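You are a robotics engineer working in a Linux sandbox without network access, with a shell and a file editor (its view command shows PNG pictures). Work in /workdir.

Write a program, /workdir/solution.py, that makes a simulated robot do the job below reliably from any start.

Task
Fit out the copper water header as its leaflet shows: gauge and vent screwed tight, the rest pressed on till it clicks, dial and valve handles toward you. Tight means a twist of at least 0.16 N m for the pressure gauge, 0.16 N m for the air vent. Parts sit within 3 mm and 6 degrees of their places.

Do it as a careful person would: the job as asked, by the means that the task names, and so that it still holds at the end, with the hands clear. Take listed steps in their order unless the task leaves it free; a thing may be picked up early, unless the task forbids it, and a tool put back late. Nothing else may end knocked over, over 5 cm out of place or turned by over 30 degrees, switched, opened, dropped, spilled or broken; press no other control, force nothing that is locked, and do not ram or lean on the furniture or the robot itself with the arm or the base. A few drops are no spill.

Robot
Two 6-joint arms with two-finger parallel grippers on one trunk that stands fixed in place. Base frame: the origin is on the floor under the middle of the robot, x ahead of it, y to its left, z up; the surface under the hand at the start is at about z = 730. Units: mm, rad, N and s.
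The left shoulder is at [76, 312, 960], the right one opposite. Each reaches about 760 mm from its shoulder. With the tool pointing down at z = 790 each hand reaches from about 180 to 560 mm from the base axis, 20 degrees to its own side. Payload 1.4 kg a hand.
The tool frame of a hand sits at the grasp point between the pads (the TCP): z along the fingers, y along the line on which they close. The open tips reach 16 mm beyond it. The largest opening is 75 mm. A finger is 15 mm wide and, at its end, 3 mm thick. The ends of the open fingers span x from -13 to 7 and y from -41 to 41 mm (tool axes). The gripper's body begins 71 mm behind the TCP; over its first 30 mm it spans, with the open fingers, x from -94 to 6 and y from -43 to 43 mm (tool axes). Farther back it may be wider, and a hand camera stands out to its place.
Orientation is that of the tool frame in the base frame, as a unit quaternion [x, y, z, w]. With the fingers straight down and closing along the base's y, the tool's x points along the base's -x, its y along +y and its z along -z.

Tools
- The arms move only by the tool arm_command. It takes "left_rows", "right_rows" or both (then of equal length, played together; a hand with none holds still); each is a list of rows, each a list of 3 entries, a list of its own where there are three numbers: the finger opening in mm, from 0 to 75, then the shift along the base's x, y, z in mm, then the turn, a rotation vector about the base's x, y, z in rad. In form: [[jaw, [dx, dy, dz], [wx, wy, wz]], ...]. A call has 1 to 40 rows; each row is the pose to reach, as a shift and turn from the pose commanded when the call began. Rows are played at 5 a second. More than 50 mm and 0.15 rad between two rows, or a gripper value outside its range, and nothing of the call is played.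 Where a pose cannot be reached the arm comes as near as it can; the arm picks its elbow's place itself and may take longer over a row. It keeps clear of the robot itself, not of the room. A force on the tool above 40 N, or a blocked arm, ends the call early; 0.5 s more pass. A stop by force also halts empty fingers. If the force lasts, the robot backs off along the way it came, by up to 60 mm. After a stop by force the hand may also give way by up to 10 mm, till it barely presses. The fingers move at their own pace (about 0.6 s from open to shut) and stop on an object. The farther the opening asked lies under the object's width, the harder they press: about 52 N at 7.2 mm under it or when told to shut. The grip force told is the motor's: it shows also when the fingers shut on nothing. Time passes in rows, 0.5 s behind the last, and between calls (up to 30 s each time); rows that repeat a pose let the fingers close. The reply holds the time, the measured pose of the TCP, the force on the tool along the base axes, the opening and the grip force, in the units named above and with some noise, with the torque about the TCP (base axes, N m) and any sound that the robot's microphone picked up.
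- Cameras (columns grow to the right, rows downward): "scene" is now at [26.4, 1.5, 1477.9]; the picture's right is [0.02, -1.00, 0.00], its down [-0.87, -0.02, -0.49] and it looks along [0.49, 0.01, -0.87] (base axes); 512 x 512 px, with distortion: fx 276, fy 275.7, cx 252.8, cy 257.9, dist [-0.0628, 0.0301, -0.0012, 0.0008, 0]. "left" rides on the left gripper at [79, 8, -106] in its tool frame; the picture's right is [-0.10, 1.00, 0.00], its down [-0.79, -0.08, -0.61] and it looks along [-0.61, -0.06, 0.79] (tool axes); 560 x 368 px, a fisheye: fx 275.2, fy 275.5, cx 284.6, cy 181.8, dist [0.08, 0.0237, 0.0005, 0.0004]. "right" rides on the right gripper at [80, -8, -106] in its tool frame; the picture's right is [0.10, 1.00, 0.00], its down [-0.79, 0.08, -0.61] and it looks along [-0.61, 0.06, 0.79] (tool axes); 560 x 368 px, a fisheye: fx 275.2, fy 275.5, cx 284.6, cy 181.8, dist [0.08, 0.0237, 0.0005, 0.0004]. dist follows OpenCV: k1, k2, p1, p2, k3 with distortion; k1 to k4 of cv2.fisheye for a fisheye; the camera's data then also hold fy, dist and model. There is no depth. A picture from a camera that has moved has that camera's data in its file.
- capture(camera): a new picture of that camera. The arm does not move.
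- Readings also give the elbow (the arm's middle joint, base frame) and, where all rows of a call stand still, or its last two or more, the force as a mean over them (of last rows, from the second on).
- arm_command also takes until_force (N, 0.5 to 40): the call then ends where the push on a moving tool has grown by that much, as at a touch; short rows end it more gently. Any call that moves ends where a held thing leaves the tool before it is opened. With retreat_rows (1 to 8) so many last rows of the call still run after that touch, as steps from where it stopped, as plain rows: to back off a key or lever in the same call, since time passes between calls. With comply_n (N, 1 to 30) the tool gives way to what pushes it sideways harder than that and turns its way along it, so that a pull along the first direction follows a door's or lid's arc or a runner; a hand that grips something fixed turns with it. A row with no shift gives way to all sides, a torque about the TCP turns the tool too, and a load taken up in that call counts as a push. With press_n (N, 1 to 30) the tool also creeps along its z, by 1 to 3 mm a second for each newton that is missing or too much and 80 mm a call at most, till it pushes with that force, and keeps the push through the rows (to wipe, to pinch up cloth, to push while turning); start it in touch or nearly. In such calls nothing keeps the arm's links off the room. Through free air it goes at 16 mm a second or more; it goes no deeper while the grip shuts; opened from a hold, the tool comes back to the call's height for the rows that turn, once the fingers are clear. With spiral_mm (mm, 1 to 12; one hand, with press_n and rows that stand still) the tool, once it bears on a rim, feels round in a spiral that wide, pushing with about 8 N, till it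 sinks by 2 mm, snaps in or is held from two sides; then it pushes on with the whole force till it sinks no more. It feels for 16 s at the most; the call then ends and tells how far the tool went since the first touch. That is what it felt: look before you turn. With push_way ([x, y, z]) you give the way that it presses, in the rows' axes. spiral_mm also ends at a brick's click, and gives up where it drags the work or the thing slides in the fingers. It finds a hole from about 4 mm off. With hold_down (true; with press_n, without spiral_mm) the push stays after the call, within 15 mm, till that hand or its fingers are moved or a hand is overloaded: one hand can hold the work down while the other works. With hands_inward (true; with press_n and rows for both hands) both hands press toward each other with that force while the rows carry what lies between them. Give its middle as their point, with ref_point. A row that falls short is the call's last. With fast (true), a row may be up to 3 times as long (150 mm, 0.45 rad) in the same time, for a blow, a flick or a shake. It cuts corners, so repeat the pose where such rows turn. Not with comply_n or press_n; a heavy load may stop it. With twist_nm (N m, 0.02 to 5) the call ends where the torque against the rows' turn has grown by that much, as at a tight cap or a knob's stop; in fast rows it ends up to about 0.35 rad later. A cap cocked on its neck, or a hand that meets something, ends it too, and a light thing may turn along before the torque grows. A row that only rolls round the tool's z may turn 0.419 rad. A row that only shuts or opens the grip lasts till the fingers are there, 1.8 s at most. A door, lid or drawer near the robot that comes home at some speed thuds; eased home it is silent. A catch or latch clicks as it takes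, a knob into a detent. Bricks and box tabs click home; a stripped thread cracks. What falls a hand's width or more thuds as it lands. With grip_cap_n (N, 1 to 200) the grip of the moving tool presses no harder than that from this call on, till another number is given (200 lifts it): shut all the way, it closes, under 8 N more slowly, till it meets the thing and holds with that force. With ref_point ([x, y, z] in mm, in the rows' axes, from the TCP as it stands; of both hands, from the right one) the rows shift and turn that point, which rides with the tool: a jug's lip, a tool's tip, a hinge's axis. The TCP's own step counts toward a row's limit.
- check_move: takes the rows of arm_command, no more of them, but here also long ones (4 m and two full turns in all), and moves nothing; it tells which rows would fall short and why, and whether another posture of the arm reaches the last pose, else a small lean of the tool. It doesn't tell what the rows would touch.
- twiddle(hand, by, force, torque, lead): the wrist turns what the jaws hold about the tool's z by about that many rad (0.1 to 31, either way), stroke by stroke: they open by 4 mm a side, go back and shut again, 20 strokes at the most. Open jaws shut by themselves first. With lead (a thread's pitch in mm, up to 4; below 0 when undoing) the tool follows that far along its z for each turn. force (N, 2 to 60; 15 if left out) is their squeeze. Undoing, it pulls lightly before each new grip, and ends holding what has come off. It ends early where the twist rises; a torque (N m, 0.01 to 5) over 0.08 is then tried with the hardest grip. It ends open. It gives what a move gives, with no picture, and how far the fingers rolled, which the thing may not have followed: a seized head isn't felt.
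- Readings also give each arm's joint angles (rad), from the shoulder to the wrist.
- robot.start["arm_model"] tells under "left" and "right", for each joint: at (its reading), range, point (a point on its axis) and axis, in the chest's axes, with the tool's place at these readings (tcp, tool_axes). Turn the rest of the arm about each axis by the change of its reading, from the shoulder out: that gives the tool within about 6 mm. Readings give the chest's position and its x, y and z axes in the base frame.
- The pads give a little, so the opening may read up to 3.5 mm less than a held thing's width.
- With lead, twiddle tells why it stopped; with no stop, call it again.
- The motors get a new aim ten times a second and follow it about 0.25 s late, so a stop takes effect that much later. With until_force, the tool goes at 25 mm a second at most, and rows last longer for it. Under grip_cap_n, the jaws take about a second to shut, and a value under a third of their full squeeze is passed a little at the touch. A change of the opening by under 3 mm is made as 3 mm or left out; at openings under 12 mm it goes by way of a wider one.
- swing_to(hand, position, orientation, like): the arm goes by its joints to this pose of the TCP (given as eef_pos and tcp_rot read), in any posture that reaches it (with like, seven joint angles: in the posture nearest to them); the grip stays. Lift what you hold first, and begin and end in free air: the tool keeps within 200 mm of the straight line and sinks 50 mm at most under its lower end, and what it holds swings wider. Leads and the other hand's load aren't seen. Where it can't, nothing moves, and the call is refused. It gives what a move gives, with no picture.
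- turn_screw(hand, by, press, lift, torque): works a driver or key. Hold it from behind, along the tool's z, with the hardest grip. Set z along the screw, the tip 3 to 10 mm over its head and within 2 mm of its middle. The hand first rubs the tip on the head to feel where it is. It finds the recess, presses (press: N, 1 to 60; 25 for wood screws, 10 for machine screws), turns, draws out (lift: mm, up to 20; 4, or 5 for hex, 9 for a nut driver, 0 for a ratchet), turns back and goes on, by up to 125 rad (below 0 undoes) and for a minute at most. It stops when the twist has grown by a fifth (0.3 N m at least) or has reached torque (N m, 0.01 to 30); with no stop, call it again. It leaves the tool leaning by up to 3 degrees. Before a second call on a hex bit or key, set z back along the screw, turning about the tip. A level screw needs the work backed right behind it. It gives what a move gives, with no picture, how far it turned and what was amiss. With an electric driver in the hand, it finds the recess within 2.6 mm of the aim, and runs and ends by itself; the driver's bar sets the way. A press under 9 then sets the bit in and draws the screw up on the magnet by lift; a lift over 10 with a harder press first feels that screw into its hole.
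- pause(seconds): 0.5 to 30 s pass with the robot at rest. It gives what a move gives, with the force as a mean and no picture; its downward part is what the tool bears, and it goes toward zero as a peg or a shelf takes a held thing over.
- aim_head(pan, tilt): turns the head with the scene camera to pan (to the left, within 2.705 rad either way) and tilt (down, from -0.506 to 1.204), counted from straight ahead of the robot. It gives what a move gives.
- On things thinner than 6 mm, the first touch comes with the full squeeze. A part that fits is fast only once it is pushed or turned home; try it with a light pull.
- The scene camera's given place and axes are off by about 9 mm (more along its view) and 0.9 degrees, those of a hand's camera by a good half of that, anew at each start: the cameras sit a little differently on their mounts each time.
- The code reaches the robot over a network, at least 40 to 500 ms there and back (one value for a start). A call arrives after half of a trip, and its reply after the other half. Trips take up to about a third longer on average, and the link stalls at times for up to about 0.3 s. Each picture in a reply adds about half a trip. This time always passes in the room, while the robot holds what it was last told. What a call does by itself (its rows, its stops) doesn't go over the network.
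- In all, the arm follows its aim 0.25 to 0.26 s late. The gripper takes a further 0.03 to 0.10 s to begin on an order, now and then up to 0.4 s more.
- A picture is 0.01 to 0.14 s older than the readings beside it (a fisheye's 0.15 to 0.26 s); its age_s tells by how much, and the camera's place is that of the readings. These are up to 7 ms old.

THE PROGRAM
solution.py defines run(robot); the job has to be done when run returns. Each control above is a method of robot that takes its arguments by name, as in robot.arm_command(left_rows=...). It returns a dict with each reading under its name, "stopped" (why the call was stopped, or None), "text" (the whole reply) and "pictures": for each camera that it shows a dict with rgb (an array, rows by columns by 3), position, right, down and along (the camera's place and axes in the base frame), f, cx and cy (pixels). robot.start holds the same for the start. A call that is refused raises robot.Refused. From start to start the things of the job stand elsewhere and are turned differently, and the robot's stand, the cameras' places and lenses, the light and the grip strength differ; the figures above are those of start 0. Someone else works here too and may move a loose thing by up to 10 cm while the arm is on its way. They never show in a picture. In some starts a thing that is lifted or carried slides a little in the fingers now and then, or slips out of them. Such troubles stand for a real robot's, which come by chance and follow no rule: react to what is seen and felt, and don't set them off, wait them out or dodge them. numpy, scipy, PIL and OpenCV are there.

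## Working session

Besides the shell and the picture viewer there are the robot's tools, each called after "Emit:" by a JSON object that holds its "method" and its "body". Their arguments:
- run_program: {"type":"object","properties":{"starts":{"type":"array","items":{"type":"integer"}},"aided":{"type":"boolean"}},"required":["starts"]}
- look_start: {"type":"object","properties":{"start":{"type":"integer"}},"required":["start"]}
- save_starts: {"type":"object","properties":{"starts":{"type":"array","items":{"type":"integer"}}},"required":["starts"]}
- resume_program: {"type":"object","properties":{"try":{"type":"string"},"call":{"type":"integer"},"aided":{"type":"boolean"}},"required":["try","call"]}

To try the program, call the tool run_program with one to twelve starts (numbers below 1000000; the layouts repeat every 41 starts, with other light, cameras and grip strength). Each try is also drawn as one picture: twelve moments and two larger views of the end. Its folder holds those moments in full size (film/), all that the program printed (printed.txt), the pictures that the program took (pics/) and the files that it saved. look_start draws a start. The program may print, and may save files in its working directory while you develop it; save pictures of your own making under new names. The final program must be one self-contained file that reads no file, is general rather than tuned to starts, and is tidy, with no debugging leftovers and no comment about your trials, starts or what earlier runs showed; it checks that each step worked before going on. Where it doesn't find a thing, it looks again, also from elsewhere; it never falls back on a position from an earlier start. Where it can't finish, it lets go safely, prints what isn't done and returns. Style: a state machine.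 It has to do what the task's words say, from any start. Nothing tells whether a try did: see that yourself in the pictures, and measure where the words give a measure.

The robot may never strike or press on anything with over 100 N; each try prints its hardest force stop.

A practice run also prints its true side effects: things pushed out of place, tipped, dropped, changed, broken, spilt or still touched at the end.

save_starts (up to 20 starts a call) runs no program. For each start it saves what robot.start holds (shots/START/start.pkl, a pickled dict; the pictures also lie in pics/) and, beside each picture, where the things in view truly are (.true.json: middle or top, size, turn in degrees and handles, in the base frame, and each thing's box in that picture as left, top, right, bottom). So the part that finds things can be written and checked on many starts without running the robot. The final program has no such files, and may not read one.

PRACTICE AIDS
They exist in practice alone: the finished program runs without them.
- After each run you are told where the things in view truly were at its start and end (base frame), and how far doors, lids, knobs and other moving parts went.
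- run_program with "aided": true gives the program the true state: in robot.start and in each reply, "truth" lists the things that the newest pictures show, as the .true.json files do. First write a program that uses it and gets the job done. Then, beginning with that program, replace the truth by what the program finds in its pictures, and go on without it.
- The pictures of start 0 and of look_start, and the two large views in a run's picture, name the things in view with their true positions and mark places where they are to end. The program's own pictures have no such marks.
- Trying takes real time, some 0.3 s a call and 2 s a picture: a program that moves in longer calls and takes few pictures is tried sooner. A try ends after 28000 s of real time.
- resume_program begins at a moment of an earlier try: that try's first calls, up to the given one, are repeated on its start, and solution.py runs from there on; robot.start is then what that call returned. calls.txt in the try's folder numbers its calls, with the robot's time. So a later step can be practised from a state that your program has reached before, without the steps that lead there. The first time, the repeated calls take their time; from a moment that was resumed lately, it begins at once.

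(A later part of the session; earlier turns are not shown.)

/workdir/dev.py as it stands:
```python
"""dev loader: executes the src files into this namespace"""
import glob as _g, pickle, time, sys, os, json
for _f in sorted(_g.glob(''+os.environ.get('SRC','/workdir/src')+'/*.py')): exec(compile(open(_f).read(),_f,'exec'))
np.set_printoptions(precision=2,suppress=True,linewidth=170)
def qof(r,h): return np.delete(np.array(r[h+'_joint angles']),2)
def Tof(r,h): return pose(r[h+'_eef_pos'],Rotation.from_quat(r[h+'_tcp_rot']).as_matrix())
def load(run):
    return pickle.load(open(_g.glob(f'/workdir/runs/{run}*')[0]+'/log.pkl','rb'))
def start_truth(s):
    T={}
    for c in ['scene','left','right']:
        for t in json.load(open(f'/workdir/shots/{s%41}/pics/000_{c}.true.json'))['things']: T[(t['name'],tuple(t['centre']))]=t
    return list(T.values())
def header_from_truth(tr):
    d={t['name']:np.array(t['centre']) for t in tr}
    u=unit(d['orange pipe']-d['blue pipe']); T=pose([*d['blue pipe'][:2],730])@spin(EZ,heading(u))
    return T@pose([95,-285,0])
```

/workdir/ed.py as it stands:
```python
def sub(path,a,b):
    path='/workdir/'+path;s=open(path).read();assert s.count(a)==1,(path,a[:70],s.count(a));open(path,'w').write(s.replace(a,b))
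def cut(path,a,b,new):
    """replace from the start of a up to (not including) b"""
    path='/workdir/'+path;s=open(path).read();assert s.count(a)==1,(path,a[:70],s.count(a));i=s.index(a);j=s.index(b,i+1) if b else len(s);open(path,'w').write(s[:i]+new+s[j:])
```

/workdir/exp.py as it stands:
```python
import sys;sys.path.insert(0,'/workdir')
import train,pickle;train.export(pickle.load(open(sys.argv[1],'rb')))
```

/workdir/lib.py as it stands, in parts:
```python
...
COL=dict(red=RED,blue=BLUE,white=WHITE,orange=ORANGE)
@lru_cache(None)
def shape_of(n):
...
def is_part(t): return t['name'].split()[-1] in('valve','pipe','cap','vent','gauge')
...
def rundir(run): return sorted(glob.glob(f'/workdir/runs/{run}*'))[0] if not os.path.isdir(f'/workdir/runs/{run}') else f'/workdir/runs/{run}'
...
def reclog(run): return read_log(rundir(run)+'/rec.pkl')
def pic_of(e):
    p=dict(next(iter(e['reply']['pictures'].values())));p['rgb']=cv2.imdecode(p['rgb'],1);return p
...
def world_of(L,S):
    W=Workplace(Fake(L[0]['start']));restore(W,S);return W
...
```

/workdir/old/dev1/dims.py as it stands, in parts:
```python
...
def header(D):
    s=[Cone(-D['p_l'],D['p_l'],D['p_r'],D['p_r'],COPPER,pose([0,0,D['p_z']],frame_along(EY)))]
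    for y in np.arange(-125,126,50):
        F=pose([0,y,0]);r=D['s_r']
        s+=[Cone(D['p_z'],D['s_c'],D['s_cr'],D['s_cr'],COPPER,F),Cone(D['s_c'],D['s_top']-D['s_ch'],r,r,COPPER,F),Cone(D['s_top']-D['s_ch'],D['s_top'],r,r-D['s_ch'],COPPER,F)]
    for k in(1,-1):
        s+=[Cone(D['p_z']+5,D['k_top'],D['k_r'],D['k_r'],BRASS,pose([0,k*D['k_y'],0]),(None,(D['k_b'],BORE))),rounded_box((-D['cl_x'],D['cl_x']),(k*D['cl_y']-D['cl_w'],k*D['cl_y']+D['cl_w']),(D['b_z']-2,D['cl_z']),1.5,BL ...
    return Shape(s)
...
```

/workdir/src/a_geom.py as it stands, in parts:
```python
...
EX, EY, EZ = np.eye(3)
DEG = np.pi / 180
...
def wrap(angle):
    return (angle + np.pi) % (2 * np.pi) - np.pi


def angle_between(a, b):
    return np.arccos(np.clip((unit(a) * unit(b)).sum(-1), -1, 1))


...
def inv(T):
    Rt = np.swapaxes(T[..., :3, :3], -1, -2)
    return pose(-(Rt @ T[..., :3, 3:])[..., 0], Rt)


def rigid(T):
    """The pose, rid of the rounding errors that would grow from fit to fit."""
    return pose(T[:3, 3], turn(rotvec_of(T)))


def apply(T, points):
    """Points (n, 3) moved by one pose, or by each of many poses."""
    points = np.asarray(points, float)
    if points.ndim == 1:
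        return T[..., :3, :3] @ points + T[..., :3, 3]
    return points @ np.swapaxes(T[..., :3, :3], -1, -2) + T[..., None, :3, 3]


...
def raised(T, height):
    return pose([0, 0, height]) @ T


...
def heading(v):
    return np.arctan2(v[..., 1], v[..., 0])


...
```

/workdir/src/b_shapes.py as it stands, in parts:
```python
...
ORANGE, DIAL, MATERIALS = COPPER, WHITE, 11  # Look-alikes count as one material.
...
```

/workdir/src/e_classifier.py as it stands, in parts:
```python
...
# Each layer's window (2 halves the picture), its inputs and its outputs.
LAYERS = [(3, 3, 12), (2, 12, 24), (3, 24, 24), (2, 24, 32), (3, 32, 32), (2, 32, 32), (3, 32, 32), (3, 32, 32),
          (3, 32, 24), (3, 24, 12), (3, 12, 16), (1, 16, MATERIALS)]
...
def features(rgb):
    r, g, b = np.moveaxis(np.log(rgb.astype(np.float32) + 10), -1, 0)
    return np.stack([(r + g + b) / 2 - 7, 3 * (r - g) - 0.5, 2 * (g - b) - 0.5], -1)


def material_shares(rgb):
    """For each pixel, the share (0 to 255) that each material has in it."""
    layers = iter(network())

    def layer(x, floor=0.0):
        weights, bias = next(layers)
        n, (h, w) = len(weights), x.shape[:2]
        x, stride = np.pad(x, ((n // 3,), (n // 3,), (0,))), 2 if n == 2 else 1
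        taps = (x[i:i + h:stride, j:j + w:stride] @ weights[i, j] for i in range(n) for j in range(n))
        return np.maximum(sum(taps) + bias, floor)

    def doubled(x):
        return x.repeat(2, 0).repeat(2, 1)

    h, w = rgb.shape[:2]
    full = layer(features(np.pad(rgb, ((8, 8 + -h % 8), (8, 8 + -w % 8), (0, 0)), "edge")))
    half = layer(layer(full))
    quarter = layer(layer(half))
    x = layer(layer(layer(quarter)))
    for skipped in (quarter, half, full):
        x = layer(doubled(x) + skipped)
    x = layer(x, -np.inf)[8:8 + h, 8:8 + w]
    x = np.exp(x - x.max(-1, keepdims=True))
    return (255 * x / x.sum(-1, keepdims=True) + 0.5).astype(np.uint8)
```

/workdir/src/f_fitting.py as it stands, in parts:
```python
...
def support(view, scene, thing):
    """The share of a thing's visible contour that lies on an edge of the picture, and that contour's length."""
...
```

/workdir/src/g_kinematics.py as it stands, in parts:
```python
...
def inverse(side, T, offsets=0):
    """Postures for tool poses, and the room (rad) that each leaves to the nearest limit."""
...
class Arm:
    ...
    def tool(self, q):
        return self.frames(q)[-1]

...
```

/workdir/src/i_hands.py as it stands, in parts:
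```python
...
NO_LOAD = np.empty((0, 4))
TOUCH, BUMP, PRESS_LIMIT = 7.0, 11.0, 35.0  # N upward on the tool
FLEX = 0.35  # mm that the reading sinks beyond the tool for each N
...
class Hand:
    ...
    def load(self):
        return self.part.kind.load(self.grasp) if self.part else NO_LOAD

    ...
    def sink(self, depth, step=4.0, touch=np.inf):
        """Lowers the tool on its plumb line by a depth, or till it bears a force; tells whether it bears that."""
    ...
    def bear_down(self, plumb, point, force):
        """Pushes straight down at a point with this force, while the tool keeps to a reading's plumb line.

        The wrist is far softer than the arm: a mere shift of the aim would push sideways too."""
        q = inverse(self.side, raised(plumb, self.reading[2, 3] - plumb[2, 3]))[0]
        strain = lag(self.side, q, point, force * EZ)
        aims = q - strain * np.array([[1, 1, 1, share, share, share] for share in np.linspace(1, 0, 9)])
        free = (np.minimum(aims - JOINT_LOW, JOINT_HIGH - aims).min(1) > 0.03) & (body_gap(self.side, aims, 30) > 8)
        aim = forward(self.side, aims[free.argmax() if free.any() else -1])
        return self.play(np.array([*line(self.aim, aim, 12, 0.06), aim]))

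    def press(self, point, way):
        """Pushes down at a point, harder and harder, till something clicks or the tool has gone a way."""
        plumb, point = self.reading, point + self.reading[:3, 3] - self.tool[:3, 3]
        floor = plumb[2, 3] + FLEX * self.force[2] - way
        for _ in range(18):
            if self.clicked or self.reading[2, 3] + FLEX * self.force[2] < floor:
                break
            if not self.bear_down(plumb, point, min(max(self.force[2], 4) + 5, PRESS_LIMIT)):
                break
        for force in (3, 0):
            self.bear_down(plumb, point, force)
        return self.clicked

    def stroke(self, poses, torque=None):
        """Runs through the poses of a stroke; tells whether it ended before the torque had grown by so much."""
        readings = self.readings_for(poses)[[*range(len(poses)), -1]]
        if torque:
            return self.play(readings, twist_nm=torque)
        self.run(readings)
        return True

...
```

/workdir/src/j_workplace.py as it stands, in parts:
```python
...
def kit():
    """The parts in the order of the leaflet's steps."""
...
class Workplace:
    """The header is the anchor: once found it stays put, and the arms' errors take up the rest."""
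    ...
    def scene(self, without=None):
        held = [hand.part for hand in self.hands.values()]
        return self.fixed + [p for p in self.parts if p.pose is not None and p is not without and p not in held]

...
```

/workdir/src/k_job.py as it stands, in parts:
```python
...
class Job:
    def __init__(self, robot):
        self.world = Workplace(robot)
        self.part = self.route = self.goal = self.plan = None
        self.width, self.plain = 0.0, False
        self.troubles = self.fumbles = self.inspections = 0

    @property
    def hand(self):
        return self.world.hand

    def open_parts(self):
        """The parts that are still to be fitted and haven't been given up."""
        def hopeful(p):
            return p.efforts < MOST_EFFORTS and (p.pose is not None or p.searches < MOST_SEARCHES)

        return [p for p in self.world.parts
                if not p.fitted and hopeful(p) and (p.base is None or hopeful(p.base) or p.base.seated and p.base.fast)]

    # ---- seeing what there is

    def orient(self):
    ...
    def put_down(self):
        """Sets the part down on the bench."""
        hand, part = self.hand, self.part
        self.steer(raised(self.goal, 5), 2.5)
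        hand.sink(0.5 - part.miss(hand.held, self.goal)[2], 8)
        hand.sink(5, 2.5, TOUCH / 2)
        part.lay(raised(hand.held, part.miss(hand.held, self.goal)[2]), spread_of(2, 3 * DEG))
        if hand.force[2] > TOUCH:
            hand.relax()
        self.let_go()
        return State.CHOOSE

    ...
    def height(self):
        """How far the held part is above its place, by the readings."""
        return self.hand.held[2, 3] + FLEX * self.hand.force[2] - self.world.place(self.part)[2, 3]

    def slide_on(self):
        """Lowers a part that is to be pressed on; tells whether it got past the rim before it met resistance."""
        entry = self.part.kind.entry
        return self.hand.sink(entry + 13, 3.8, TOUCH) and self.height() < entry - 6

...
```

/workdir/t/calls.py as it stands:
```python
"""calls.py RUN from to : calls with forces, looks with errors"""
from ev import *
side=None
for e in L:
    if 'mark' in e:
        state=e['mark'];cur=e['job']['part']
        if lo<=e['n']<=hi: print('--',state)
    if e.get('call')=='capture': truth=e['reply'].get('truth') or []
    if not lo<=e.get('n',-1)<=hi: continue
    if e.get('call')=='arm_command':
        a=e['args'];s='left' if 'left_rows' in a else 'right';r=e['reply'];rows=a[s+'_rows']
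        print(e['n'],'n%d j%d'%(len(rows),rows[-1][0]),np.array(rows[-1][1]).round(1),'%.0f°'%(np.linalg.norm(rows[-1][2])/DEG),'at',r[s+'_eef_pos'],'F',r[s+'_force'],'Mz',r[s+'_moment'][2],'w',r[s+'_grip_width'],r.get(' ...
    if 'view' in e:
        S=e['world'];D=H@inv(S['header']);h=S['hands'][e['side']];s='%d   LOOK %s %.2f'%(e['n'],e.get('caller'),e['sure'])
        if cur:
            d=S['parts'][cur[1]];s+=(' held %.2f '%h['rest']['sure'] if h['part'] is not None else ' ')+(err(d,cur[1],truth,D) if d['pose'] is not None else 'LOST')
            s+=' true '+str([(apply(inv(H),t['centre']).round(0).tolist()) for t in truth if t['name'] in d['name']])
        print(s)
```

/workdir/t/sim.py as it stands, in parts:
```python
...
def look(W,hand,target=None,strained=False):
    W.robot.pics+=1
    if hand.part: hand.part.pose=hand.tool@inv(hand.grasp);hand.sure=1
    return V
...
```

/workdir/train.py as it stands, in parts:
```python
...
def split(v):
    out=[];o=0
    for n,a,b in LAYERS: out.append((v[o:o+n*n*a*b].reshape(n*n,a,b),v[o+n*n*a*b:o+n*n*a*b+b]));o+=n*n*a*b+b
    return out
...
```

```bash
cd /workdir && cd t && cat ../py && cd .. && PYTHONPATH=t ./py t/calls.py 038_start0 918 950; ./py t/calls.py 038_start0 518 540 | cut -c1-150
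```

```text
#!/bin/bash
export OMP_NUM_THREADS=1 OPENBLAS_NUM_THREADS=1 PYTHONPATH=/workdir:$PYTHONPATH
exec python "$@"
518   LOOK pick 0.68 held 0.47 [ 0.39 -0.56 -1.01] tilt 0.6/1.0 foot 26 true [[91.0, -38.0, 41.0], [-78.0, -182.0, 15.0]]
-- CARRY
519 n13 j0 [-90.8 -87.3  77.8] 1° at [506.2, -144.4, 864.8] F [1.7, 0.6, -1.4] Mz -0.04 w 25.1  
520   LOOK carry 0.74 held 0.25 [ 0.75  0.49 -1.15] tilt 0.2/0.0 foot 105 true [[-1.0, -124.0, 120.0], [-78.0, -182.0, 15.0]]
-- SET_ON
521 n4 j0 [  0.3  -1.3 -18.9] 0° at [507.0, -146.7, 847.9] F [-3.7, -1.0, -0.5] Mz -0.01 w 25.1  
522 n2 j0 [-0.5  1.2 -2. ] 0° at [505.4, -144.4, 846.8] F [0.7, -0.4, 0.1] Mz 0.0 w 25.1  
523 n2 j0 [ 1.1 -1.  -0.9] 0° at [506.7, -145.9, 846.1] F [-2.4, -0.2, 0.1] Mz 0.0 w 25.1  
524   LOOK bring 0.74 held 0.48 [ 0.07 -0.42 -1.09] tilt 0.4/0.0 foot 87 true [[0.0, -125.0, 102.0], [-78.0, -182.0, 15.0]]
525 n2 j0 [-0.  -0.  -3.8] 0° at [507.5, -145.8, 842.0] F [-0.6, 0.4, 0.0] Mz -0.03 w 25.1  
526 n2 j0 [-0.7 -0.  -3.8] 0° at [507.2, -145.1, 838.8] F [0.0, 0.8, 0.4] Mz -0.01 w 25.1  
527 n2 j0 [-0.4 -0.5 -3.8] 0° at [506.5, -145.7, 834.8] F [0.8, 0.5, 0.0] Mz -0.01 w 25.1  
528 n2 j0 [ 0.1  0.  -3.8] 0° at [506.7, -145.9, 830.9] F [0.0, 0.2, -0.2] Mz -0.03 w 25.1  
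529 n2 j0 [-0.1  0.2 -3.8] 0° at [506.7, -145.8, 826.8] F [-0.1, 0.8, 1.1] Mz -0.03 w 25.1  
530 n2 j0 [-0.1  0.2 -3.8] 0° at [506.6, -145.9, 822.9] F [0.4, -0.4, -0.2] Mz -0.01 w 25.1  
531 n2 j0 [ 0.   0.3 -3.8] 0° at [507.3, -145.7, 819.7] F [-3.4, -1.1, 1.9] Mz -0.03 w 25.1  
532 n2 j0 [-0.5  0.2 -3.8] 0° at [506.7, -145.1, 819.0] F [-3.3, -1.5, 10.0] Mz 0.02 w 25.1  
-- PRESS
533 n6 j0 [-42.4 -14.2 -25. ] 11° at [502.8, -145.8, 815.0] F [-0.2, 1.3, 16.7] Mz -0.01 w 25.1  
534 n4 j0 [-20.9  -6.8 -13.6] 5° at [498.6, -147.0, 808.8] F [1.7, 0.7, 22.7] Mz 0.04 w 25.1 snap 
535 n7 j0 [56.5 18.3 25.4] 14° at [506.2, -145.8, 815.3] F [-14.8, -4.2, 25.1] Mz -0.01 w 25.1  
536 n3 j0 [ 8.6  2.7 12.8] 2° at [506.6, -145.3, 817.8] F [-4.1, -1.1, 11.5] Mz 0.01 w 25.1  
537 n2 j39 [ 0. -0.  0.] 0° at [507.7, -145.2, 815.9] F [-1.4, -0.6, 2.2] Mz 0.0 w 39.0  
538 n5 j39 [-14.3  -3.4  42.8] 0° at [495.1, -149.4, 856.4] F [2.3, 0.3, 0.1] Mz 0.02 w 39.0  
539   LOOK let_go 0.86 [-0.31 -0.45 -0.46] tilt 1.2/0.0 foot 60 true [[0.0, -125.0, 75.0], [-78.0, -182.0, 15.0]]
-- CHOOSE
-- PICK
540 n16 j39 [-64.3 -63.7 -53.9] 62° at [430.5, -212.5, 804.0] F [1.5, 0.9, 0.9] Mz -0.03 w 39.0  Traceback (most recent call last):
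  File "/workdir/t/calls.py", line 2, in <module>
    from ev import *
  File "/workdir/t/ev.py", line 2, in <module>
    from lib import *
  File "/workdir/lib.py", line 2, in <module>
    from dev import *
  File "/workdir/dev.py", line 3, in <module>
    for _f in sorted(_g.glob(''+os.environ.get('SRC','/workdir/src')+'/*.py')): exec(compile(open(_f).read(),_f,'exec'))
                                                                                ~~~~^^^^^^^^^^^^^^^^^^^^^^^^^^^^^^^^^^^^
  File "/workdir/src/a_geom.py", line 6, in <module>
    import cv2
ModuleNotFoundError: No module named 'cv2'
```

```bash
cd /workdir && ./py t/calls.py 038_start0 918 950 | cut -c1-150;  ./py t/calls.py 038_start0 1012 1024 | cut -c1-150; ./py t/calls.py 038_start0 812 855 | cut -c1-150
```

```text
918   LOOK let_go 0.76 [-0.52 -0.53  0.15] tilt 0.6/0.0 foot 0 true [[-118.0, 58.0, 45.0]]
-- CHOOSE
-- PICK
919 n31 j28 [-329.5  505.3  177.8] 111° at [42.3, 544.5, 1019.1] F [-0.7, -0.1, 0.2] Mz -0.02 w 28.8  
920 n37 j28 [ 334.3  576.6 -169.2] 134° at [376.9, 29.8, 852.2] F [0.5, -0.3, 1.1] Mz -0.05 w 28.1  
921   LOOK follow 0.77 [-0.36 -0.06 -0.19] tilt 1.1/0.0 foot 0 true [[-118.0, 58.0, 45.0]]
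922 n4 j28 [  6.    7.1 -33.4] 1° at [381.8, 37.9, 817.3] F [-0.4, -1.1, 0.6] Mz 0.02 w 28.1  
923   LOOK follow 0.55 [-0.53  0.45 -0.38] tilt 1.0/0.0 foot 0 true [[-118.0, 58.0, 45.0]]
924 n3 j28 [  4.3   3.4 -13.4] 0° at [386.1, 42.0, 805.0] F [0.0, -0.3, 0.3] Mz -0.03 w 28.1  
925 n2 j0 [ 0. -0.  0.] 0° at [386.1, 41.9, 804.9] F [-0.1, -0.2, 1.4] Mz 0.04 w 14.8  
926 n7 j0 [ 0.2 -0.7 45.1] 0° at [386.4, 39.8, 847.6] F [-0.1, -0.4, -2.0] Mz -0.02 w 14.8  
927   LOOK pick 0.60 held 0.59 [ 3.69  2.73 -7.57] tilt 5.8/1.0 foot 42 true [[-119.0, 58.0, 87.0]]
-- CARRY
928 n13 j0 [117.2 -85.8 110.6] 25° at [503.0, -45.2, 960.4] F [0.0, 0.3, 0.3] Mz -0.03 w 14.8  
929   LOOK carry 0.83 held 0.29 [ 4.49  1.28 -8.51] tilt 0.7/5.0 foot 156 true [[-4.0, -26.0, 202.0]]
-- SET_ON
930 n4 j0 [ -0.3   0.3 -20.5] 1° at [502.2, -44.7, 939.7] F [0.7, 0.2, 0.6] Mz -0.02 w 14.8  
931   LOOK bring 0.82 held 0.31 [ 4.32  1.46 -8.33] tilt 0.9/6.0 foot 135 true [[-5.0, -27.0, 181.0]]
932 n2 j0 [0.2 0.5 0.3] 1° at [502.6, -44.7, 937.8] F [1.8, 1.4, 0.2] Mz 0.0 w 14.8  
933 n2 j0 [-0.2  0.2  2.4] 1° at [502.1, -43.8, 939.8] F [1.1, 0.8, -1.3] Mz 0.0 w 14.8  
934   LOOK bring 0.80 held 0.31 [ 4.    1.31 -7.57] tilt 0.5/5.0 foot 134 true [[-4.0, -26.0, 180.0]]
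935 n2 j0 [ 0.   0.  -3.5] 0° at [501.9, -44.4, 936.9] F [3.4, 1.8, 0.5] Mz -0.02 w 14.8  
936 n2 j0 [ 0.2  0.2 -3.5] 0° at [502.0, -44.3, 934.2] F [1.8, -0.2, 0.8] Mz 0.0 w 14.8  
937 n2 j0 [ 0.1 -0.  -3.5] 0° at [502.1, -43.9, 931.8] F [0.5, 0.3, 0.7] Mz 0.04 w 14.8  
938 n2 j0 [ 0.  -0.5 -3.5] 0° at [502.5, -43.3, 928.7] F [0.2, -0.2, 1.7] Mz -0.01 w 14.8  
939 n2 j0 [-0.3 -1.1 -3.5] 0° at [502.7, -44.0, 927.2] F [0.9, 1.2, 6.3] Mz 0.01 w 14.8  
940 n2 j0 [-0.4 -0.6 -3.5] 0° at [502.7, -44.4, 926.6] F [-2.2, -0.9, 6.5] Mz 0.0 w 14.8  
941 n2 j0 [-0.4 -0.3 -3.5] 0° at [503.1, -45.0, 925.7] F [-1.0, -0.2, 12.9] Mz -0.04 w 14.8  
-- PRESS
942 n6 j0 [-40.4 -18.2 -21.3] 11° at [497.9, -46.1, 921.9] F [1.5, 1.5, 17.4] Mz -0.01 w 14.8  
943 n3 j0 [-11.2  -5.5  -9.9] 3° at [496.1, -47.0, 918.8] F [1.1, 2.3, 22.7] Mz -0.03 w 14.8  
944 n3 j0 [-13.4  -6.5  -9.4] 4° at [494.8, -47.4, 913.0] F [1.8, 1.8, 27.0] Mz -0.02 w 14.8  
945 n3 j0 [-11.2  -5.5 -10.1] 3° at [510.0, -40.5, 925.3] F [-3.5, -2.3, 7.4] Mz -0.04 w 14.8  stopped in row 3 (right hand): the force on the tool pa
946 n3 j0 [-10.5 -11.2   1.1] 5° at [502.4, -46.3, 925.6] F [-0.3, 0.2, 3.6] Mz 0.02 w 14.8  
947 n2 j0 [6.8 3.2 6.3] 2° at [503.5, -46.2, 926.5] F [1.1, 1.7, 2.5] Mz -0.02 w 14.8  
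948 n2 j28 [ 0. -0. -0.] 0° at [491.6, -54.1, 920.2] F [-1.1, -0.5, 0.9] Mz 0.01 w 28.8 thud 
949 n5 j28 [-12.1  -1.9  43.4] 0° at [478.6, -57.6, 959.7] F [0.2, 0.4, -1.3] Mz 0.04 w 28.8  
950   LOOK let_go 0.48 [-0.   0.  -0.3] tilt 90.0/90.0 foot -3 true [[110.0, -26.0, 8.0]]
-- CHOOSE
-- PICK
1012 n2 j0 [ 0.4  0.1 -3.5] 0° at [508.3, 104.2, 910.5] F [0.2, 0.2, 0.3] Mz 0.0 w 14.5  
1013 n2 j0 [ 0.2  0.1 -3.5] 0° at [509.1, 104.8, 907.2] F [-2.3, 0.5, -0.5] Mz -0.02 w 14.5  
1014 n2 j0 [-0.4 -0.4 -3.5] 0° at [509.3, 104.4, 905.8] F [2.7, -0.1, 5.1] Mz -0.02 w 14.5  
1015 n2 j0 [-0.6 -0.1 -3.5] 0° at [509.3, 103.4, 904.8] F [0.5, 0.2, 8.0] Mz -0.02 w 14.5  
-- PRESS
1016 n4 j0 [-22.7  13.5 -14.7] 7° at [507.0, 106.3, 902.8] F [2.2, -0.6, 13.1] Mz 0.03 w 14.5  
1017 n3 j0 [-9.8  5.6 -8.4] 3° at [505.1, 106.6, 900.4] F [0.7, -0.2, 18.8] Mz 0.0 w 14.5  
1018 n3 j0 [-11.2   6.4  -8.9] 3° at [503.2, 108.4, 895.1] F [2.0, -0.6, 25.0] Mz 0.04 w 14.5  
1019 n3 j0 [-12.5   7.1 -11.4] 4° at [501.8, 107.6, 890.2] F [-1.6, 0.9, 32.0] Mz -0.07 w 14.5 snap 
1020 n7 j0 [ 51.9 -29.9  28.4] 15° at [508.0, 104.7, 900.7] F [-7.0, 3.2, 20.6] Mz -0.04 w 14.5  
1021 n3 j0 [ 5.5 -3.2 15.2] 2° at [509.2, 103.8, 904.0] F [-6.6, 2.6, 2.5] Mz -0.01 w 14.5  
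1022 n2 j28 [0. 0. 0.] 0° at [508.9, 104.1, 901.4] F [-1.3, 0.6, 0.4] Mz 0.04 w 28.5  
1023 n5 j28 [-6.9 10.  43.4] 0° at [502.7, 114.1, 942.1] F [-0.6, -0.7, -1.2] Mz 0.0 w 28.5  
1024   LOOK let_go 0.84 [-0.06  0.72 -0.49] tilt 0.2/0.0 foot 102 true [[0.0, 125.0, 147.0]]
-- CHOOSE
-- CHOOSE
-- SEEK
812 n2 j0 [0. 0. 0.] 0° at [384.6, 30.4, 783.1] F [-1.9, 1.9, -0.2] Mz 0.01 w 25.1  
813 n5 j0 [-0.1  0.2 30.1] 0° at [384.5, 30.6, 810.3] F [3.0, -1.9, -2.5] Mz -0.05 w 25.1  
814   LOOK pick 0.54 held 0.60 [ 0.13 -0.84 -1.87] tilt 0.9/1.0 yaw 1.5 foot 26 true [[-127.0, 62.0, 59.0]]
-- CARRY
815 n21 j0 [125.9  72.7  78.4] 72° at [510.2, 103.0, 891.8] F [-2.8, 0.7, -1.6] Mz -0.02 w 25.1  
816   LOOK carry 0.92 held 0.44 [ 0.91 -0.36 -0.85] tilt 0.4/1.0 yaw 1.5 foot 107 true [[-6.0, 124.0, 140.0]]
-- SET_ON
817 n4 j0 [  0.3   1.3 -22.2] 1° at [509.2, 105.0, 869.4] F [0.4, 0.2, 0.1] Mz -0.01 w 25.1  
818 n2 j0 [ 1.  -1.2  0.5] 0° at [511.0, 103.2, 869.5] F [-0.5, 0.9, -0.3] Mz 0.02 w 25.1  
819   LOOK bring 0.85 held 0.47 [ 0.58 -1.19 -0.86] tilt 0.2/1.0 yaw 3.0 foot 86 true [[-5.0, 126.0, 118.0]]
820 n2 j0 [-0.6 -0.1 -0.1] 2° at [510.3, 104.3, 868.5] F [2.5, 0.2, -0.3] Mz 0.04 w 25.1  
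821 n2 j0 [-0.1 -1.3  1.2] 0° at [511.4, 102.5, 870.8] F [-1.8, 0.4, -1.2] Mz 0.0 w 25.1  
822 n2 j0 [-1.3  0.4 -1. ] 0° at [508.9, 102.6, 867.7] F [2.9, -1.5, -1.2] Mz -0.01 w 25.1  
823 n2 j0 [1.1 0.3 2.3] 0° at [510.6, 102.4, 870.3] F [-0.6, 0.6, -1.7] Mz 0.01 w 25.1  
824   LOOK bring 0.83 held 0.47 [ 0.26 -0.85 -0.46] tilt 0.1/1.0 yaw 2.9 foot 86 true [[-5.0, 126.0, 118.0]]
825 n2 j0 [-0.  -0.  -3.8] 0° at [509.4, 103.1, 867.4] F [1.8, -0.2, -0.8] Mz 0.02 w 25.1  
826 n2 j0 [ 0.9 -0.5 -3.8] 0° at [510.6, 103.0, 864.5] F [-0.8, -0.3, 0.3] Mz -0.02 w 25.1  
827 n2 j0 [-0.2 -0.4 -3.8] 0° at [510.7, 102.3, 860.3] F [0.6, 0.6, 0.2] Mz 0.0 w 25.1  
828 n2 j0 [-0.3  0.2 -3.8] 0° at [510.7, 102.8, 858.1] F [0.6, -0.3, 2.4] Mz -0.04 w 25.1  
829 n2 j0 [-0.3 -0.2 -3.8] 0° at [510.1, 102.2, 855.8] F [1.1, -1.0, 4.2] Mz -0.04 w 25.1  
830 n2 j0 [ 0.1  0.3 -3.8] 0° at [510.3, 102.5, 852.5] F [-3.3, 1.8, 4.3] Mz -0.02 w 25.1  
831 n2 j0 [-0.1  0.1 -3.8] 0° at [510.0, 102.3, 850.0] F [-2.4, 1.4, 7.8] Mz -0.01 w 25.1  
-- PRESS
832 n3 j0 [-18.8   9.9  -7.8] 5° at [508.1, 103.4, 848.2] F [4.9, -2.1, 9.3] Mz 0.0 w 25.1  
833 n2 j0 [-2.3  1.2 -3.3] 1° at [508.2, 105.1, 846.9] F [-0.5, 0.1, 11.9] Mz 0.01 w 25.1  
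834 n2 j0 [-3.9  2.1 -3.9] 1° at [507.9, 105.4, 845.5] F [2.7, -1.8, 17.1] Mz 0.0 w 25.1  
835 n2 j0 [-7.9  4.2 -6.3] 2° at [507.1, 105.5, 840.6] F [0.9, -1.1, 15.0] Mz 0.01 w 25.1 snap 
836 n4 j0 [ 28.5 -15.2  14.8] 8° at [509.6, 101.6, 843.6] F [4.7, -1.1, 6.7] Mz -0.05 w 25.1  
837 n2 j0 [ 4.4 -2.4  6.5] 1° at [510.2, 101.9, 844.6] F [-3.4, 0.8, -1.9] Mz 0.02 w 25.1  
838   LOOK press 0.78 held 0.51 [ 0.81 -0.59 -1.27] tilt 0.8/1.0 yaw -0.3 foot 61 true [[-5.0, 125.0, 93.0]]
839 n2 j0 [0. 0. 0.] 3° at [510.6, 102.3, 845.1] F [-0.7, 0.7, -2.0] Mz -0.11 w 25.1  
840   LOOK press 0.77 held 0.49 [ 0.77 -0.71 -1.29] tilt 0.8/1.0 yaw -0.5 foot 60 true [[-5.0, 125.0, 93.0]]
841 n2 j39 [-0. -0.  0.] 0° at [511.1, 101.8, 844.9] F [1.2, -0.5, 0.1] Mz -0.01 w 39.0  
842 n5 j39 [-6.5  6.5 44.2] 0° at [505.9, 108.3, 888.0] F [-0.6, -0.4, -1.1] Mz 0.01 w 39.0  
843   LOOK let_go 0.78 [ 0.26 -0.11 -1.35] tilt 0.8/1.0 yaw -2.9 foot 60 true [[-5.0, 125.0, 93.0]]
-- CHOOSE
-- PICK
844 n7 j39 [ 0.2  9.4 15.9] 29° at [505.9, 118.7, 904.8] F [-1.8, 0.6, -1.0] Mz 0.02 w 39.0  
845   LOOK follow 0.66 [ 0.25 -0.59 -0.98] tilt 1.0/1.0 yaw -3.0 foot 60 true [[-5.0, 125.0, 93.0]]
846 n4 j39 [  2.9  -8.7 -29.4] 1° at [508.1, 109.0, 877.4] F [-0.8, -0.1, 0.9] Mz -0.03 w 39.0  
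847   LOOK follow 0.64 [ 0.24 -0.78 -1.11] tilt 0.8/1.0 yaw -3.0 foot 60 true [[-5.0, 125.0, 93.0]]
848 n3 j39 [  1.1  -5.8 -17.6] 0° at [508.5, 104.0, 859.7] F [0.5, 0.2, 1.3] Mz -0.05 w 39.0  
849 n2 j0 [0. 0. 0.] 0° at [508.7, 103.7, 859.6] F [1.0, -0.3, 1.7] Mz -0.04 w 25.2  
-- PRESS
850   LOOK press 0.50 held 0.53 [ 0.73 -0.28 -0.72] tilt 1.1/1.0 yaw -3.9 foot 60 true [[-6.0, 125.0, 93.0]]
851 n2 j0 [-0.1 -0.1  0. ] 5° at [508.4, 103.5, 859.6] F [3.0, -0.1, 3.1] Mz -0.13 w 25.1  
852   LOOK press 0.63 held 0.56 [ 0.04 -0.27  0.49] tilt 1.0/1.0 yaw -4.4 foot 60 true [[-6.0, 125.0, 92.0]]
853 n2 j39 [-0. -0.  0.] 0° at [509.6, 104.0, 859.8] F [-1.6, 1.0, 1.8] Mz 0.01 w 39.1  
854 n5 j39 [-5.1 11.1 43.4] 0° at [503.9, 115.0, 899.5] F [2.1, -0.9, -0.1] Mz 0.04 w 39.1  
855   LOOK let_go 0.64 [0.57 0.04 0.06] tilt 1.7/2.0 yaw -4.7 foot 60 true [[-6.0, 124.0, 92.0]]
-- CHOOSE
-- PICK
```

```bash
cd /workdir && cat > t/slide.py <<'E'
"""true drift of held parts against the grasp as taken (tool frame)"""
from lib import *
P=kit()
for run in sys.argv[1:]:
  st=int(rundir(run).split('start')[1]);L=reclog(run);H=header_from_truth(start_truth(st));cur=None;out=[]
  for e in L:
    if 'mark' in e and e['mark']=='PICK': j=e['job'];cur=dict(n=e['n'],p=P[j['part'][1]],w=j['width'],plain=j['plain'],d=[]);out.append(cur)
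    if e.get('call')=='capture':
        truth=e['reply'].get('truth') or [];b=e['before'];s=e['args']['camera']
        if cur and b and s!='scene' and b['hands'][s]['part'] is not None and 'taken' not in cur: cur['taken']=b['hands'][s]['rest']['taken']
    if 'view' in e and cur and 'taken' in cur:
        S=e['world'];h=S['hands'][e['side']]
        if h['part'] is None or e['sure']<.5: continue
        D=H@inv(S['header']);tool=D@e['view']@h['fingers'][0];p=cur['p'];T=tool@inv(cur['taken'])
        ts=[t for t in truth if t['name'] in p.name]
        if not ts: continue
        c=[(np.array(t['centre'])-apply(T,[5,0,32] if p.kind.name=='valve' else [0,0,t['size'][2]/2]),t) for t in ts];d,t=min(c,key=lambda c:np.linalg.norm(c[0]))
        cur['d'].append((e['n'],d@tool[:3,:3],t['tilt']-angle_between(T[:3,2],EZ)/DEG,d[2]))
  big=[c for c in out if c['d'] and max(max(np.linalg.norm(d[1])/3.2,abs(d[2])/4) for d in c['d'])>1]
  print(run,len(out),'picks',len(big),'big')
  for c in big: print('   ',c['p'].name,c['w'],'plain' if c['plain'] else 'make',' '.join('%d:%s %.0f° z%.0f'%(d[0],d[1].round(0).astype(int).tolist(),d[2],d[3]) for d in c['d'][:3]+c['d'][3:][-1:]))
E
./py t/slide.py 035_start0 035_start1 035_start10 035_start21 035_start23 035_start26 035_start29 035_start3 038_start0 2>&1 | cut -c1-200
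```

```text
035_start0 38 picks 8 big
    pressure gauge 47.8 plain 95:[2, 0, 3] 1° z-2 97:[0, 0, -1] 1° z1 99:[-1, -1, -1] 1° z1
    air vent 31.8 plain 319:[-2, -1, 1] 1° z1 321:[-2, 1, 3] 1° z-4 325:[-2, 0, 3] -1° z-4
    white valve 26 plain 679:[1, -1, -1] -1° z1 681:[2, 0, -2] -1° z1 687:[2, 1, -1] -1° z-0 707:[2, 0, -1] -2° z-0
    orange pipe 15.5 plain 911:[-2, -1, 0] 0° z1 913:[-1, 0, -1] -1° z2 918:[-3, 0, -1] -1° z3 985:[-1, 0, -2] 1° z2
    orange pipe 15.5 plain 1097:[-1, 0, 2] -1° z-1 1114:[3, -1, -2] 3° z-1 1131:[6, -1, -8] 30° z3 1148:[7, -1, -15] 51° z8
    white pipe 15.5 plain 1170:[-1, 0, -3] -0° z3 1172:[1, 1, -3] -0° z2 1178:[0, 1, -4] 1° z3 1206:[1, 0, -2] -1° z1
    white pipe 15.5 plain 1312:[-2, -1, 2] 6° z-0 1329:[3, -1, -3] 3° z0
    red pipe 15.5 plain 1441:[1, 0, -2] -2° z2 1443:[1, -1, -3] 1° z2 1449:[2, -1, -3] 2° z2 1470:[3, 0, -3] -3° z1
035_start1 26 picks 4 big
    inner stop cap 26 plain 495:[-1, 0, -4] 1° z4 501:[0, 1, -4] 1° z4 505:[0, 1, -4] 1° z3 515:[0, 0, -4] -1° z4
    inner stop cap 26 plain 527:[0, 0, -4] -2° z4
    inner stop cap 26 plain 540:[-1, 0, -5] -3° z4
    inner stop cap 26 plain 555:[1, 0, -4] -0° z2
035_start10 20 picks 4 big
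    pressure gauge 20.5 make 38:[0, 0, 2] -0° z-2 40:[1, 0, 3] 0° z-3 49:[0, 0, 3] 0° z-2
    orange pipe 15.5 plain 787:[-3, -1, -1] -0° z3 789:[-2, 0, -4] -0° z4 795:[-2, 0, -4] 0° z4 823:[-2, 0, -4] -0° z4
    orange pipe 15.5 plain 846:[-2, 1, -5] -8° z6
    orange pipe 15.5 plain 906:[-3, 1, 3] -2° z-4
035_start21 25 picks 0 big
035_start23 14 picks 3 big
    pressure gauge 47.8 plain 60:[0, -4, -2] 0° z2 62:[1, -3, -1] 11° z0 68:[1, -3, -1] 13° z-0
    pressure gauge 22.0 plain 177:[0, 0, -1] -1° z1 179:[0, -2, 6] 3° z-6 187:[0, -2, 6] 2° z-6 224:[1, -1, 5] 3° z-5
    pressure gauge 47.8 make 259:[2, 0, -3] 0° z2 261:[1, 0, -5] -0° z4 263:[1, 0, -4] -1° z4 358:[0, 0, -5] 0° z5
035_start26 22 picks 5 big
    air vent 31.8 plain 301:[1, 0, 3] 0° z-3 303:[2, 0, 3] 0° z-1 306:[2, -1, 3] 0° z-1
    outer stop cap 26 plain 462:[-4, -2, -1] -0° z3 464:[-2, -1, -3] 0° z3 470:[-1, -1, -2] -0° z3
    red valve 26 plain 797:[1, -1, -1] -0° z0 799:[2, 0, -1] -1° z0 805:[1, 0, -1] 1° z-0 837:[3, -1, -2] 1° z1
    red valve 26 plain 884:[-1, 1, -6] 1° z6
    orange pipe 15.5 plain 921:[-5, 0, -1] 1° z4 923:[-5, -1, -2] 1° z5 925:[-5, 0, -1] -1° z5 1120:[-5, -1, -3] -1° z6
035_start29 37 picks 9 big
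    red valve 26 plain 744:[0, -1, -2] -0° z2 746:[-1, 1, -1] -0° z1 752:[0, 0, -1] -0° z1 784:[1, 1, -3] 1° z2
    white pipe 15.5 plain 936:[2, 1, 9] 1° z-8
    white pipe 15.5 plain 948:[1, 1, 5] 1° z-5
    white pipe 15.5 plain 1029:[-7, 0, -9] -3° z12
    white pipe 15.5 plain 1041:[-5, 0, -16] -3° z16
    white pipe 15.5 plain 1059:[-11, 1, -10] -1° z15
    white pipe 15.5 plain 1073:[-12, 0, -14] -1° z18
    white pipe 15.5 plain 1092:[-9, 1, -22] -2° z24
    red pipe 15.5 plain 1109:[0, -1, -2] -1° z1 1111:[0, 0, -3] -1° z3 1117:[1, 0, -2] -1° z2 1144:[2, 0, -3] -0° z1
035_start3 30 picks 4 big
    red valve 26 plain 799:[3, 0, -1] -1° z-0 801:[3, 0, -1] -1° z0 807:[2, 0, -1] 0° z0 820:[3, 0, -1] 1° z0
    orange pipe 15.5 plain 851:[-2, -1, 1] -0° z1 853:[-1, -1, 0] 1° z1 855:[-2, -1, 0] 1° z1 920:[-2, 0, -5] 1° z5
    white pipe 15.5 plain 1001:[0, 0, -1] -1° z1 1003:[1, 0, -4] -2° z2 1009:[2, -1, -4] 0° z2 1068:[1, 0, -2] 2° z1
    red pipe 15.5 plain 1198:[2, -1, -3] -0° z1 1204:[2, 0, -1] 1° z0 1210:[2, 0, -2] 1° z1 1228:[4, 0, -1] -4° z-1
038_start0 27 picks 2 big
    pressure gauge 47.8 plain 37:[0, 0, -3] -1° z3 39:[-1, -1, -3] -2° z3
    white valve 26 plain 676:[2, 0, -3] -1° z2 678:[2, 0, -3] -2° z1 680:[3, 1, -2] -1° z0 693:[2, 0, -2] -1° z0
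```

```bash
cd /workdir && cat > t/e1.py <<'E'
from ed import *
sub('src/i_hands.py','''        q = inverse(self.side, raised(plumb, self.reading[2, 3] - plumb[2, 3]))[0]
''','''        q = inverse(self.side, raised(plumb, self.level - FLEX * force - plumb[2, 3]))[0]
''')
cut('src/i_hands.py','''        floor = plumb[2, 3] + FLEX''','''    def stroke(''','''        floor, force = self.level - way, 6.0
        for _ in range(18):
            force = min(max(self.force[2] + 2.5, force + 1.5), PRESS_LIMIT)
            if self.clicked or self.level < floor or not self.bear_down(plumb, point, force):
                break
        for force in (max(self.force[2] / 2, 4), 3, 0):
            self.bear_down(plumb, point, force)
        return self.clicked

''')
sub('src/i_hands.py','''    @property
    def mount(self):''','''    @property
    def level(self):
        """The height that the tool would read if it bore no load."""
        return self.reading[2, 3] + FLEX * self.force[2]

    @property
    def mount(self):''')
sub('src/i_hands.py','7.0, 11.0, 35.0','7.0, 11.0, 33.0')
sub('src/k_job.py','''        return self.hand.sink(entry + 13, 3.8, TOUCH) and self.height() < entry - 6''','''        binds = 8 if self.part.kind.name == "valve" else 1
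        return self.hand.sink(entry + 13, 3.8, TOUCH) and self.height() < (entry + binds) / 2''')
sub('src/k_job.py','''        hand.sink(5, 2.5, TOUCH / 2)
''','''        hand.sink(5, 2.5, TOUCH / 2)
        hand.sink(12, 2, TOUCH / 2)
''')
E
./py t/e1.py; ./py t/calls.py 038_start0 30 1000 | awk '/-- PUT_DOWN/{p=1} /j(39|44|60|35|28|75|61)/{if(p){printf "\n"};p=0} p&&/Mz/{match($0,/F \[[^]]*\]/);s=substr($0,RSTART,RLENGTH);split(s,a,",");printf "%s ",a[3]}'; tail -n 1 train3.txt
```

```text
 -0.1]  0.3]  2.4]  5.3] 
 0.2]  3.9] 
 0.8]  -0.3]  -0.5]  0.8] 
 -0.3]  0.3]  2.1]  6.7] 
 -1.8]  0.5]  0.0]  -0.3] 
 1.0]  1.9]  3.8] 
 0.9]  1.0]  3.7] 
 0.5]  -0.2]  0.4]  -0.6]  -0.8]  -1.4] 
 0.0]  0.7]  2.1]  2.5] 
 0.2]  0.3]  0.2]  6.8] 
 0.3]  2.3]  2.9]  7.3]  1.6] 
 -2.3]  0.8]  1.5]  3.0] 
 -1.2]  0.8]  1.7]  2.5]  1.6]  -1.4] 
 1.6]  0.3]  3.1]  7.9]  4.9] 
22729 0.77 0.3657
```

```bash
cd /workdir && cat > t/e1.py <<'E'
from ed import *
sub('src/k_job.py','''        hand.sink(5, 2.5, TOUCH / 2)
        hand.sink(12, 2, TOUCH / 2)
''','''        hand.sink(14, 2.4, TOUCH / 2)
''')
cut('src/e_classifier.py','LAYERS = [','@lru_cache','''LAYERS = [(3, 3, 12), (2, 12, 24), (3, 24, 24), (2, 24, 32), (3, 32, 32), (2, 32, 32), (3, 32, 32), (2, 32, 32),
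          (3, 32, 32), (3, 32, 32), (3, 32, 32), (3, 32, 24), (3, 24, 12), (3, 12, 16), (1, 16, MATERIALS)]


''')
cut('src/e_classifier.py','    full = layer(features','    x = layer(x, -np.inf)','''    levels = [layer(features(np.pad(rgb, ((8, 8 + -h % 16), (8, 8 + -w % 16), (0, 0)), "edge")))]
    for _ in range(4):
        levels.append(layer(layer(levels[-1])))
    x = layer(levels.pop())
    for skipped in levels[::-1]:
        x = layer(doubled(x) + skipped)
''')
E
cp -r src old/s2; ./py t/e1.py; cp net3.pkl net3a.pkl; ./py exp.py net3a.pkl
cat > t/bench.py <<'E'
"""bench.py out.pkl step RUN... : looks redone offline, errors against the truth"""
from lib import *
P=kit()
def errors(p,T,truth):
    ts=[t for t in truth if is_part(t) and t['name'] in p.name]
    if not ts or T is None: return None
    c=[(apply(T,[5,0,32] if p.kind.name=='valve' else [0,0,t['size'][2]/2])-np.array(t['centre']),t) for t in ts];e,t=min(c,key=lambda c:np.linalg.norm(c[0]))
    tl=angle_between(T[:3,2],EZ)/DEG;tl=min(tl,180-tl) if p.kind.name=='pipe' else tl;tt=min(t['tilt'],180-t['tilt']) if p.kind.name=='pipe' else t['tilt']
    return np.array([*e,tl-tt,0 if p.kind.round else wrap(heading(T[:3,1])-t['yaw']*DEG)/DEG*(abs(T[2,1])<.8)])
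def cases(run):
    st=int(rundir(run).split('start')[1]);L=reclog(run);H=header_from_truth(start_truth(st));taken=None
    for e in L:
        if 'mark' in e:
            state=e['mark'];cur=e['job']['part']
            if state=='PICK': taken=None
        if e.get('call')=='capture': cap=e
        if 'view' in e and cap['before']['header'] is not None:
            h=cap['before']['hands'][e['side']]
            if h['part'] is not None and taken is None: taken=h['rest']['taken']
            yield dict(run=run,n=e['n'],state=state,cur=cur and cur[1],cap=cap,caller=e.get('caller'),side=e['side'],taken=taken,H=H,L=L,old=e)
def redo(c,fresh=True):
    W=world_of(c['L'],c['cap']['before']);W.robot.p=pic_of(c['cap']);hand=W.hands[c['side']]
    for h in W.hands.values(): h.arm.error[:]=h.arm.error
    for p in W.parts:
        if p.pose is not None: p.pose=rigid(p.pose)
    if hand.part:
        hand.taken=rigid(c['taken']);hand.grasp=hand.taken if fresh else rigid(hand.grasp)
    part=W.parts[c['cur']] if c['cur'] is not None else None
    v=W.look(hand,part if c['caller'] in('follow','let_go') else None,c['caller'] in('press','start_thread'));return W,hand,part,v
if __name__=='__main__':
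    out=[];Workplace.find=lambda *a,**k:False
    for run in sys.argv[3:]:
        for c in list(cases(run))[::int(sys.argv[2])]:
            if c['state'] in('SURVEY','SEEK','INSPECT') or c['cur'] is None or not eval(os.environ.get('IF','1')): continue
            W,hand,part,v=redo(c);D=c['H']@inv(W.header.pose);e=errors(part,None if part.pose is None else D@part.pose,c['cap']['reply'].get('truth') or [])
            r=dict(run=run,n=c['n'],kind=part.kind.name,name=part.name,caller=c['caller'],held=bool(hand.part),seated=part.seated,vsure=v.sure,lost=part.pose is None,e=e,T=part.pose,eye=v.eye)
            r['sure']=hand.sure if hand.part else 0 if part.pose is None else support(v,W.scene(),part)[0];r['wide']=bool(hand.part) and not np.allclose(hand.taken,rigid(c['taken']))
            out.append(r)
    pickle.dump(out,open(sys.argv[1],'wb'))
E
cat > t/bsum.py <<'E'
from lib import *
R=[r for f in sys.argv[1:] for r in pickle.load(open(f,'rb'))]
print('view sure pct',np.percentile([r['vsure'] for r in R],[2,10,50]),'lost',[(r['run'][4:],r['n']) for r in R if r['lost']])
for key in sorted({(r['held'],bool(r['seated']),r['kind']) for r in R}):
    G=[r for r in R if (r['held'],bool(r['seated']),r['kind'])==key and r['e'] is not None]
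    if not G: continue
    E=np.array([r['e'] for r in G]);print('%-5s %-6s %-5s n%3d'%('held'*key[0],'seated'*key[1],key[2],len(G)),'mean',E.mean(0).round(1),'sd',E.std(0).round(1),'max',np.abs(E).max(0).round(1),'sure',np.percentile([r['sure'] for r in G],[0,10,50]),'wide',sum(r['wide'] for r in G))
if 'V' in os.environ:
  for r in R:
    if r['e'] is not None and (np.abs(r['e'])>[2.5,2.5,3,3,2.8]).any(): print(r['run'],r['n'],r['name'],r['caller'],'held'*r['held'],'wide'*r['wide'],r['e'].round(1),'%.2f %.2f'%(r['vsure'],r['sure']))
E
time ./py t/bench.py b1.pkl 1 038_start0 && V=1 ./py t/bsum.py b1.pkl
```

```text
view sure pct [0.58 0.69 0.82] lost [('start0', 78), ('start0', 116), ('start0', 498), ('start0', 610), ('start0', 649), ('start0', 901), ('start0', 903), ('start0', 950)]
             cap   n  4 mean [-0.4 -0.6 -0.2  0.9  0. ] sd [0.4 0.4 0.2 0.3 0. ] max [0.7 1.2 0.5 1.3 0. ] sure [0.85 0.86 0.92] wide 0
             gauge n 12 mean [ 0.8 -0.2 -1.4  0.8  0.2] sd [0.3 0.6 0.4 0.6 0.6] max [1.3 1.2 1.9 2.5 1.2] sure [0.69 0.7  0.81] wide 0
             pipe  n  9 mean [-0.2  0.5 -0.3  0.5  0. ] sd [0.8 0.5 0.4 0.3 0. ] max [1.4 1.2 0.9 1.1 0. ] sure [0.52 0.54 0.68] wide 0
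             valve n 29 mean [-0.  -0.1 -0.5  0.3  0.4] sd [0.5 0.7 0.6 1.  1.4] max [1.  1.3 1.7 3.  3.7] sure [0.56 0.6  0.72] wide 0
             vent  n  5 mean [-0.6 -0.5  0.5  0.4  0. ] sd [1.  0.4 0.3 0.7 0. ] max [1.9 1.  0.9 1.5 0. ] sure [0.58 0.6  0.99] wide 0
      seated cap   n  2 mean [-0.8 -0.3 -0.1  0.9  0. ] sd [0.2 0.  0.1 0.5 0. ] max [1.  0.3 0.2 1.4 0. ] sure [0.81 0.83 0.9 ] wide 0
      seated gauge n 12 mean [-0.1  0.1 -1.1  0.6 -0.2] sd [0.2 0.5 0.4 0.2 0.3] max [0.3 0.8 1.7 0.9 0.8] sure [0.9  0.9  0.95] wide 0
      seated pipe  n  3 mean [-0.1  0.3 -0.4  0.5  0. ] sd [0.3 0.1 0.2 0.3 0. ] max [0.4 0.4 0.6 0.9 0. ] sure [0.58 0.62 0.79] wide 0
      seated valve n  7 mean [ 0.2 -0.1 -0.6 -0.2 -1.1] sd [0.3 0.5 0.5 0.4 2.4] max [0.6 0.9 1.4 0.8 4.2] sure [0.65 0.67 0.7 ] wide 0
      seated vent  n 11 mean [ 0.1 -0.  -0.5  0.9  0. ] sd [0.3 0.2 0.4 0.3 0. ] max [0.6 0.6 1.2 1.6 0. ] sure [0.7  0.7  0.76] wide 0
held         cap   n  8 mean [ 0.2 -0.  -1.1 -0.   0. ] sd [0.3 0.4 0.3 0.6 0. ] max [0.6 0.6 1.5 0.9 0. ] sure [0.42 0.53 0.7 ] wide 0
held         gauge n 39 mean [-0.7 -0.1 -0.7  0.8 -0.1] sd [0.7 0.4 0.7 0.7 0.4] max [1.5 1.3 2.8 2.3 0.8] sure [0.6  0.68 0.87] wide 0
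held         pipe  n 21 mean [ 0.   0.2 -0.6  0.1  0. ] sd [0.8 0.6 0.5 0.6 0. ] max [1.7 1.4 1.9 1.4 0. ] sure [0.4  0.49 0.77] wide 0
held         valve n 33 mean [ 0.3  0.1 -0.6 -0.3  0.8] sd [0.7 1.  0.7 0.9 1.7] max [2.5 3.3 2.  3.1 4. ] sure [0.17 0.39 0.62] wide 0
held         vent  n  7 mean [-0.5 -0.3 -0.2 -0.3  0. ] sd [1.  0.6 1.1 0.6 0. ] max [2.8 1.4 2.5 1.  0. ] sure [0.51 0.54 0.75] wide 0
held  seated valve n  7 mean [ 0.5 -0.1 -0.5  0.  -1.1] sd [0.5 0.7 0.6 0.2 2.4] max [1.  1.4 1.3 0.5 3.9] sure [0.43 0.52 0.6 ] wide 0
038_start0 359 air vent pick held  [-2.8  0.2 -1.1 -1.   0. ] 0.79 0.51
038_start0 614 orange valve follow   [-0.6  0.6  0.1  0.9 -3.1] 0.72 0.70
038_start0 618 orange valve pick held  [-1.5  0.1  0.3  0.6 -3.1] 0.72 0.62
038_start0 640 orange valve press held  [-0.6  0.3  0.5  0.2 -2.9] 0.85 0.69
038_start0 658 white valve carry held  [ 0.8  0.5 -0.  -3.1  4. ] 0.87 0.52
038_start0 665 white valve let_go   [ 0.3  0.2 -0.   2.1  3.7] 0.76 0.58
038_start0 747 blue valve carry held  [ 0.8  3.3 -1.1  0.5 -0.3] 0.88 0.78
038_start0 754 blue valve let_go   [-0.3  1.3 -0.3  3.  -0.4] 0.89 0.84
038_start0 758 blue valve follow   [-0.2 -1.1 -1.3  0.3  3. ] 0.80 0.79
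038_start0 762 blue valve pick held  [-0.4 -0.4 -1.4  0.6  3. ] 0.74 0.74
038_start0 767 blue valve bring held  [ 0.1 -0.7 -0.6 -0.4  2.9] 0.88 0.60
038_start0 770 blue valve bring held  [ 0.2 -0.9 -0.1 -0.4  2.8] 0.92 0.57
038_start0 785 blue valve press held  [ 0.3 -0.2 -0.6 -0.2  3.6] 0.87 0.58
038_start0 799 red valve carry held  [ 2.5  1.1 -0.4 -0.8  3.4] 0.89 0.88
038_start0 819 red valve bring held  [ 0.7 -1.2 -0.7 -0.8  3. ] 0.92 0.60
038_start0 824 red valve bring held  [ 0.4 -0.8 -0.3 -0.8  3. ] 0.92 0.63
038_start0 845 red valve follow   [ 0.3 -0.6 -1.  -0.2 -3. ] 0.72 0.70
038_start0 847 red valve follow   [ 0.3 -0.9 -1.2 -0.2 -2.9] 0.72 0.71
038_start0 850 red valve press held  [ 1.  -0.3 -0.7  0.5 -3.1] 0.60 0.64
038_start0 852 red valve press held  [ 0.8 -1.   0.1  0.  -3.9] 0.87 0.74
038_start0 855 red valve let_go   [ 0.6  0.1  0.  -0.2 -4.2] 0.69 0.68
real	3m4.737s
user	2m58.036s
sys	0m5.353s
```

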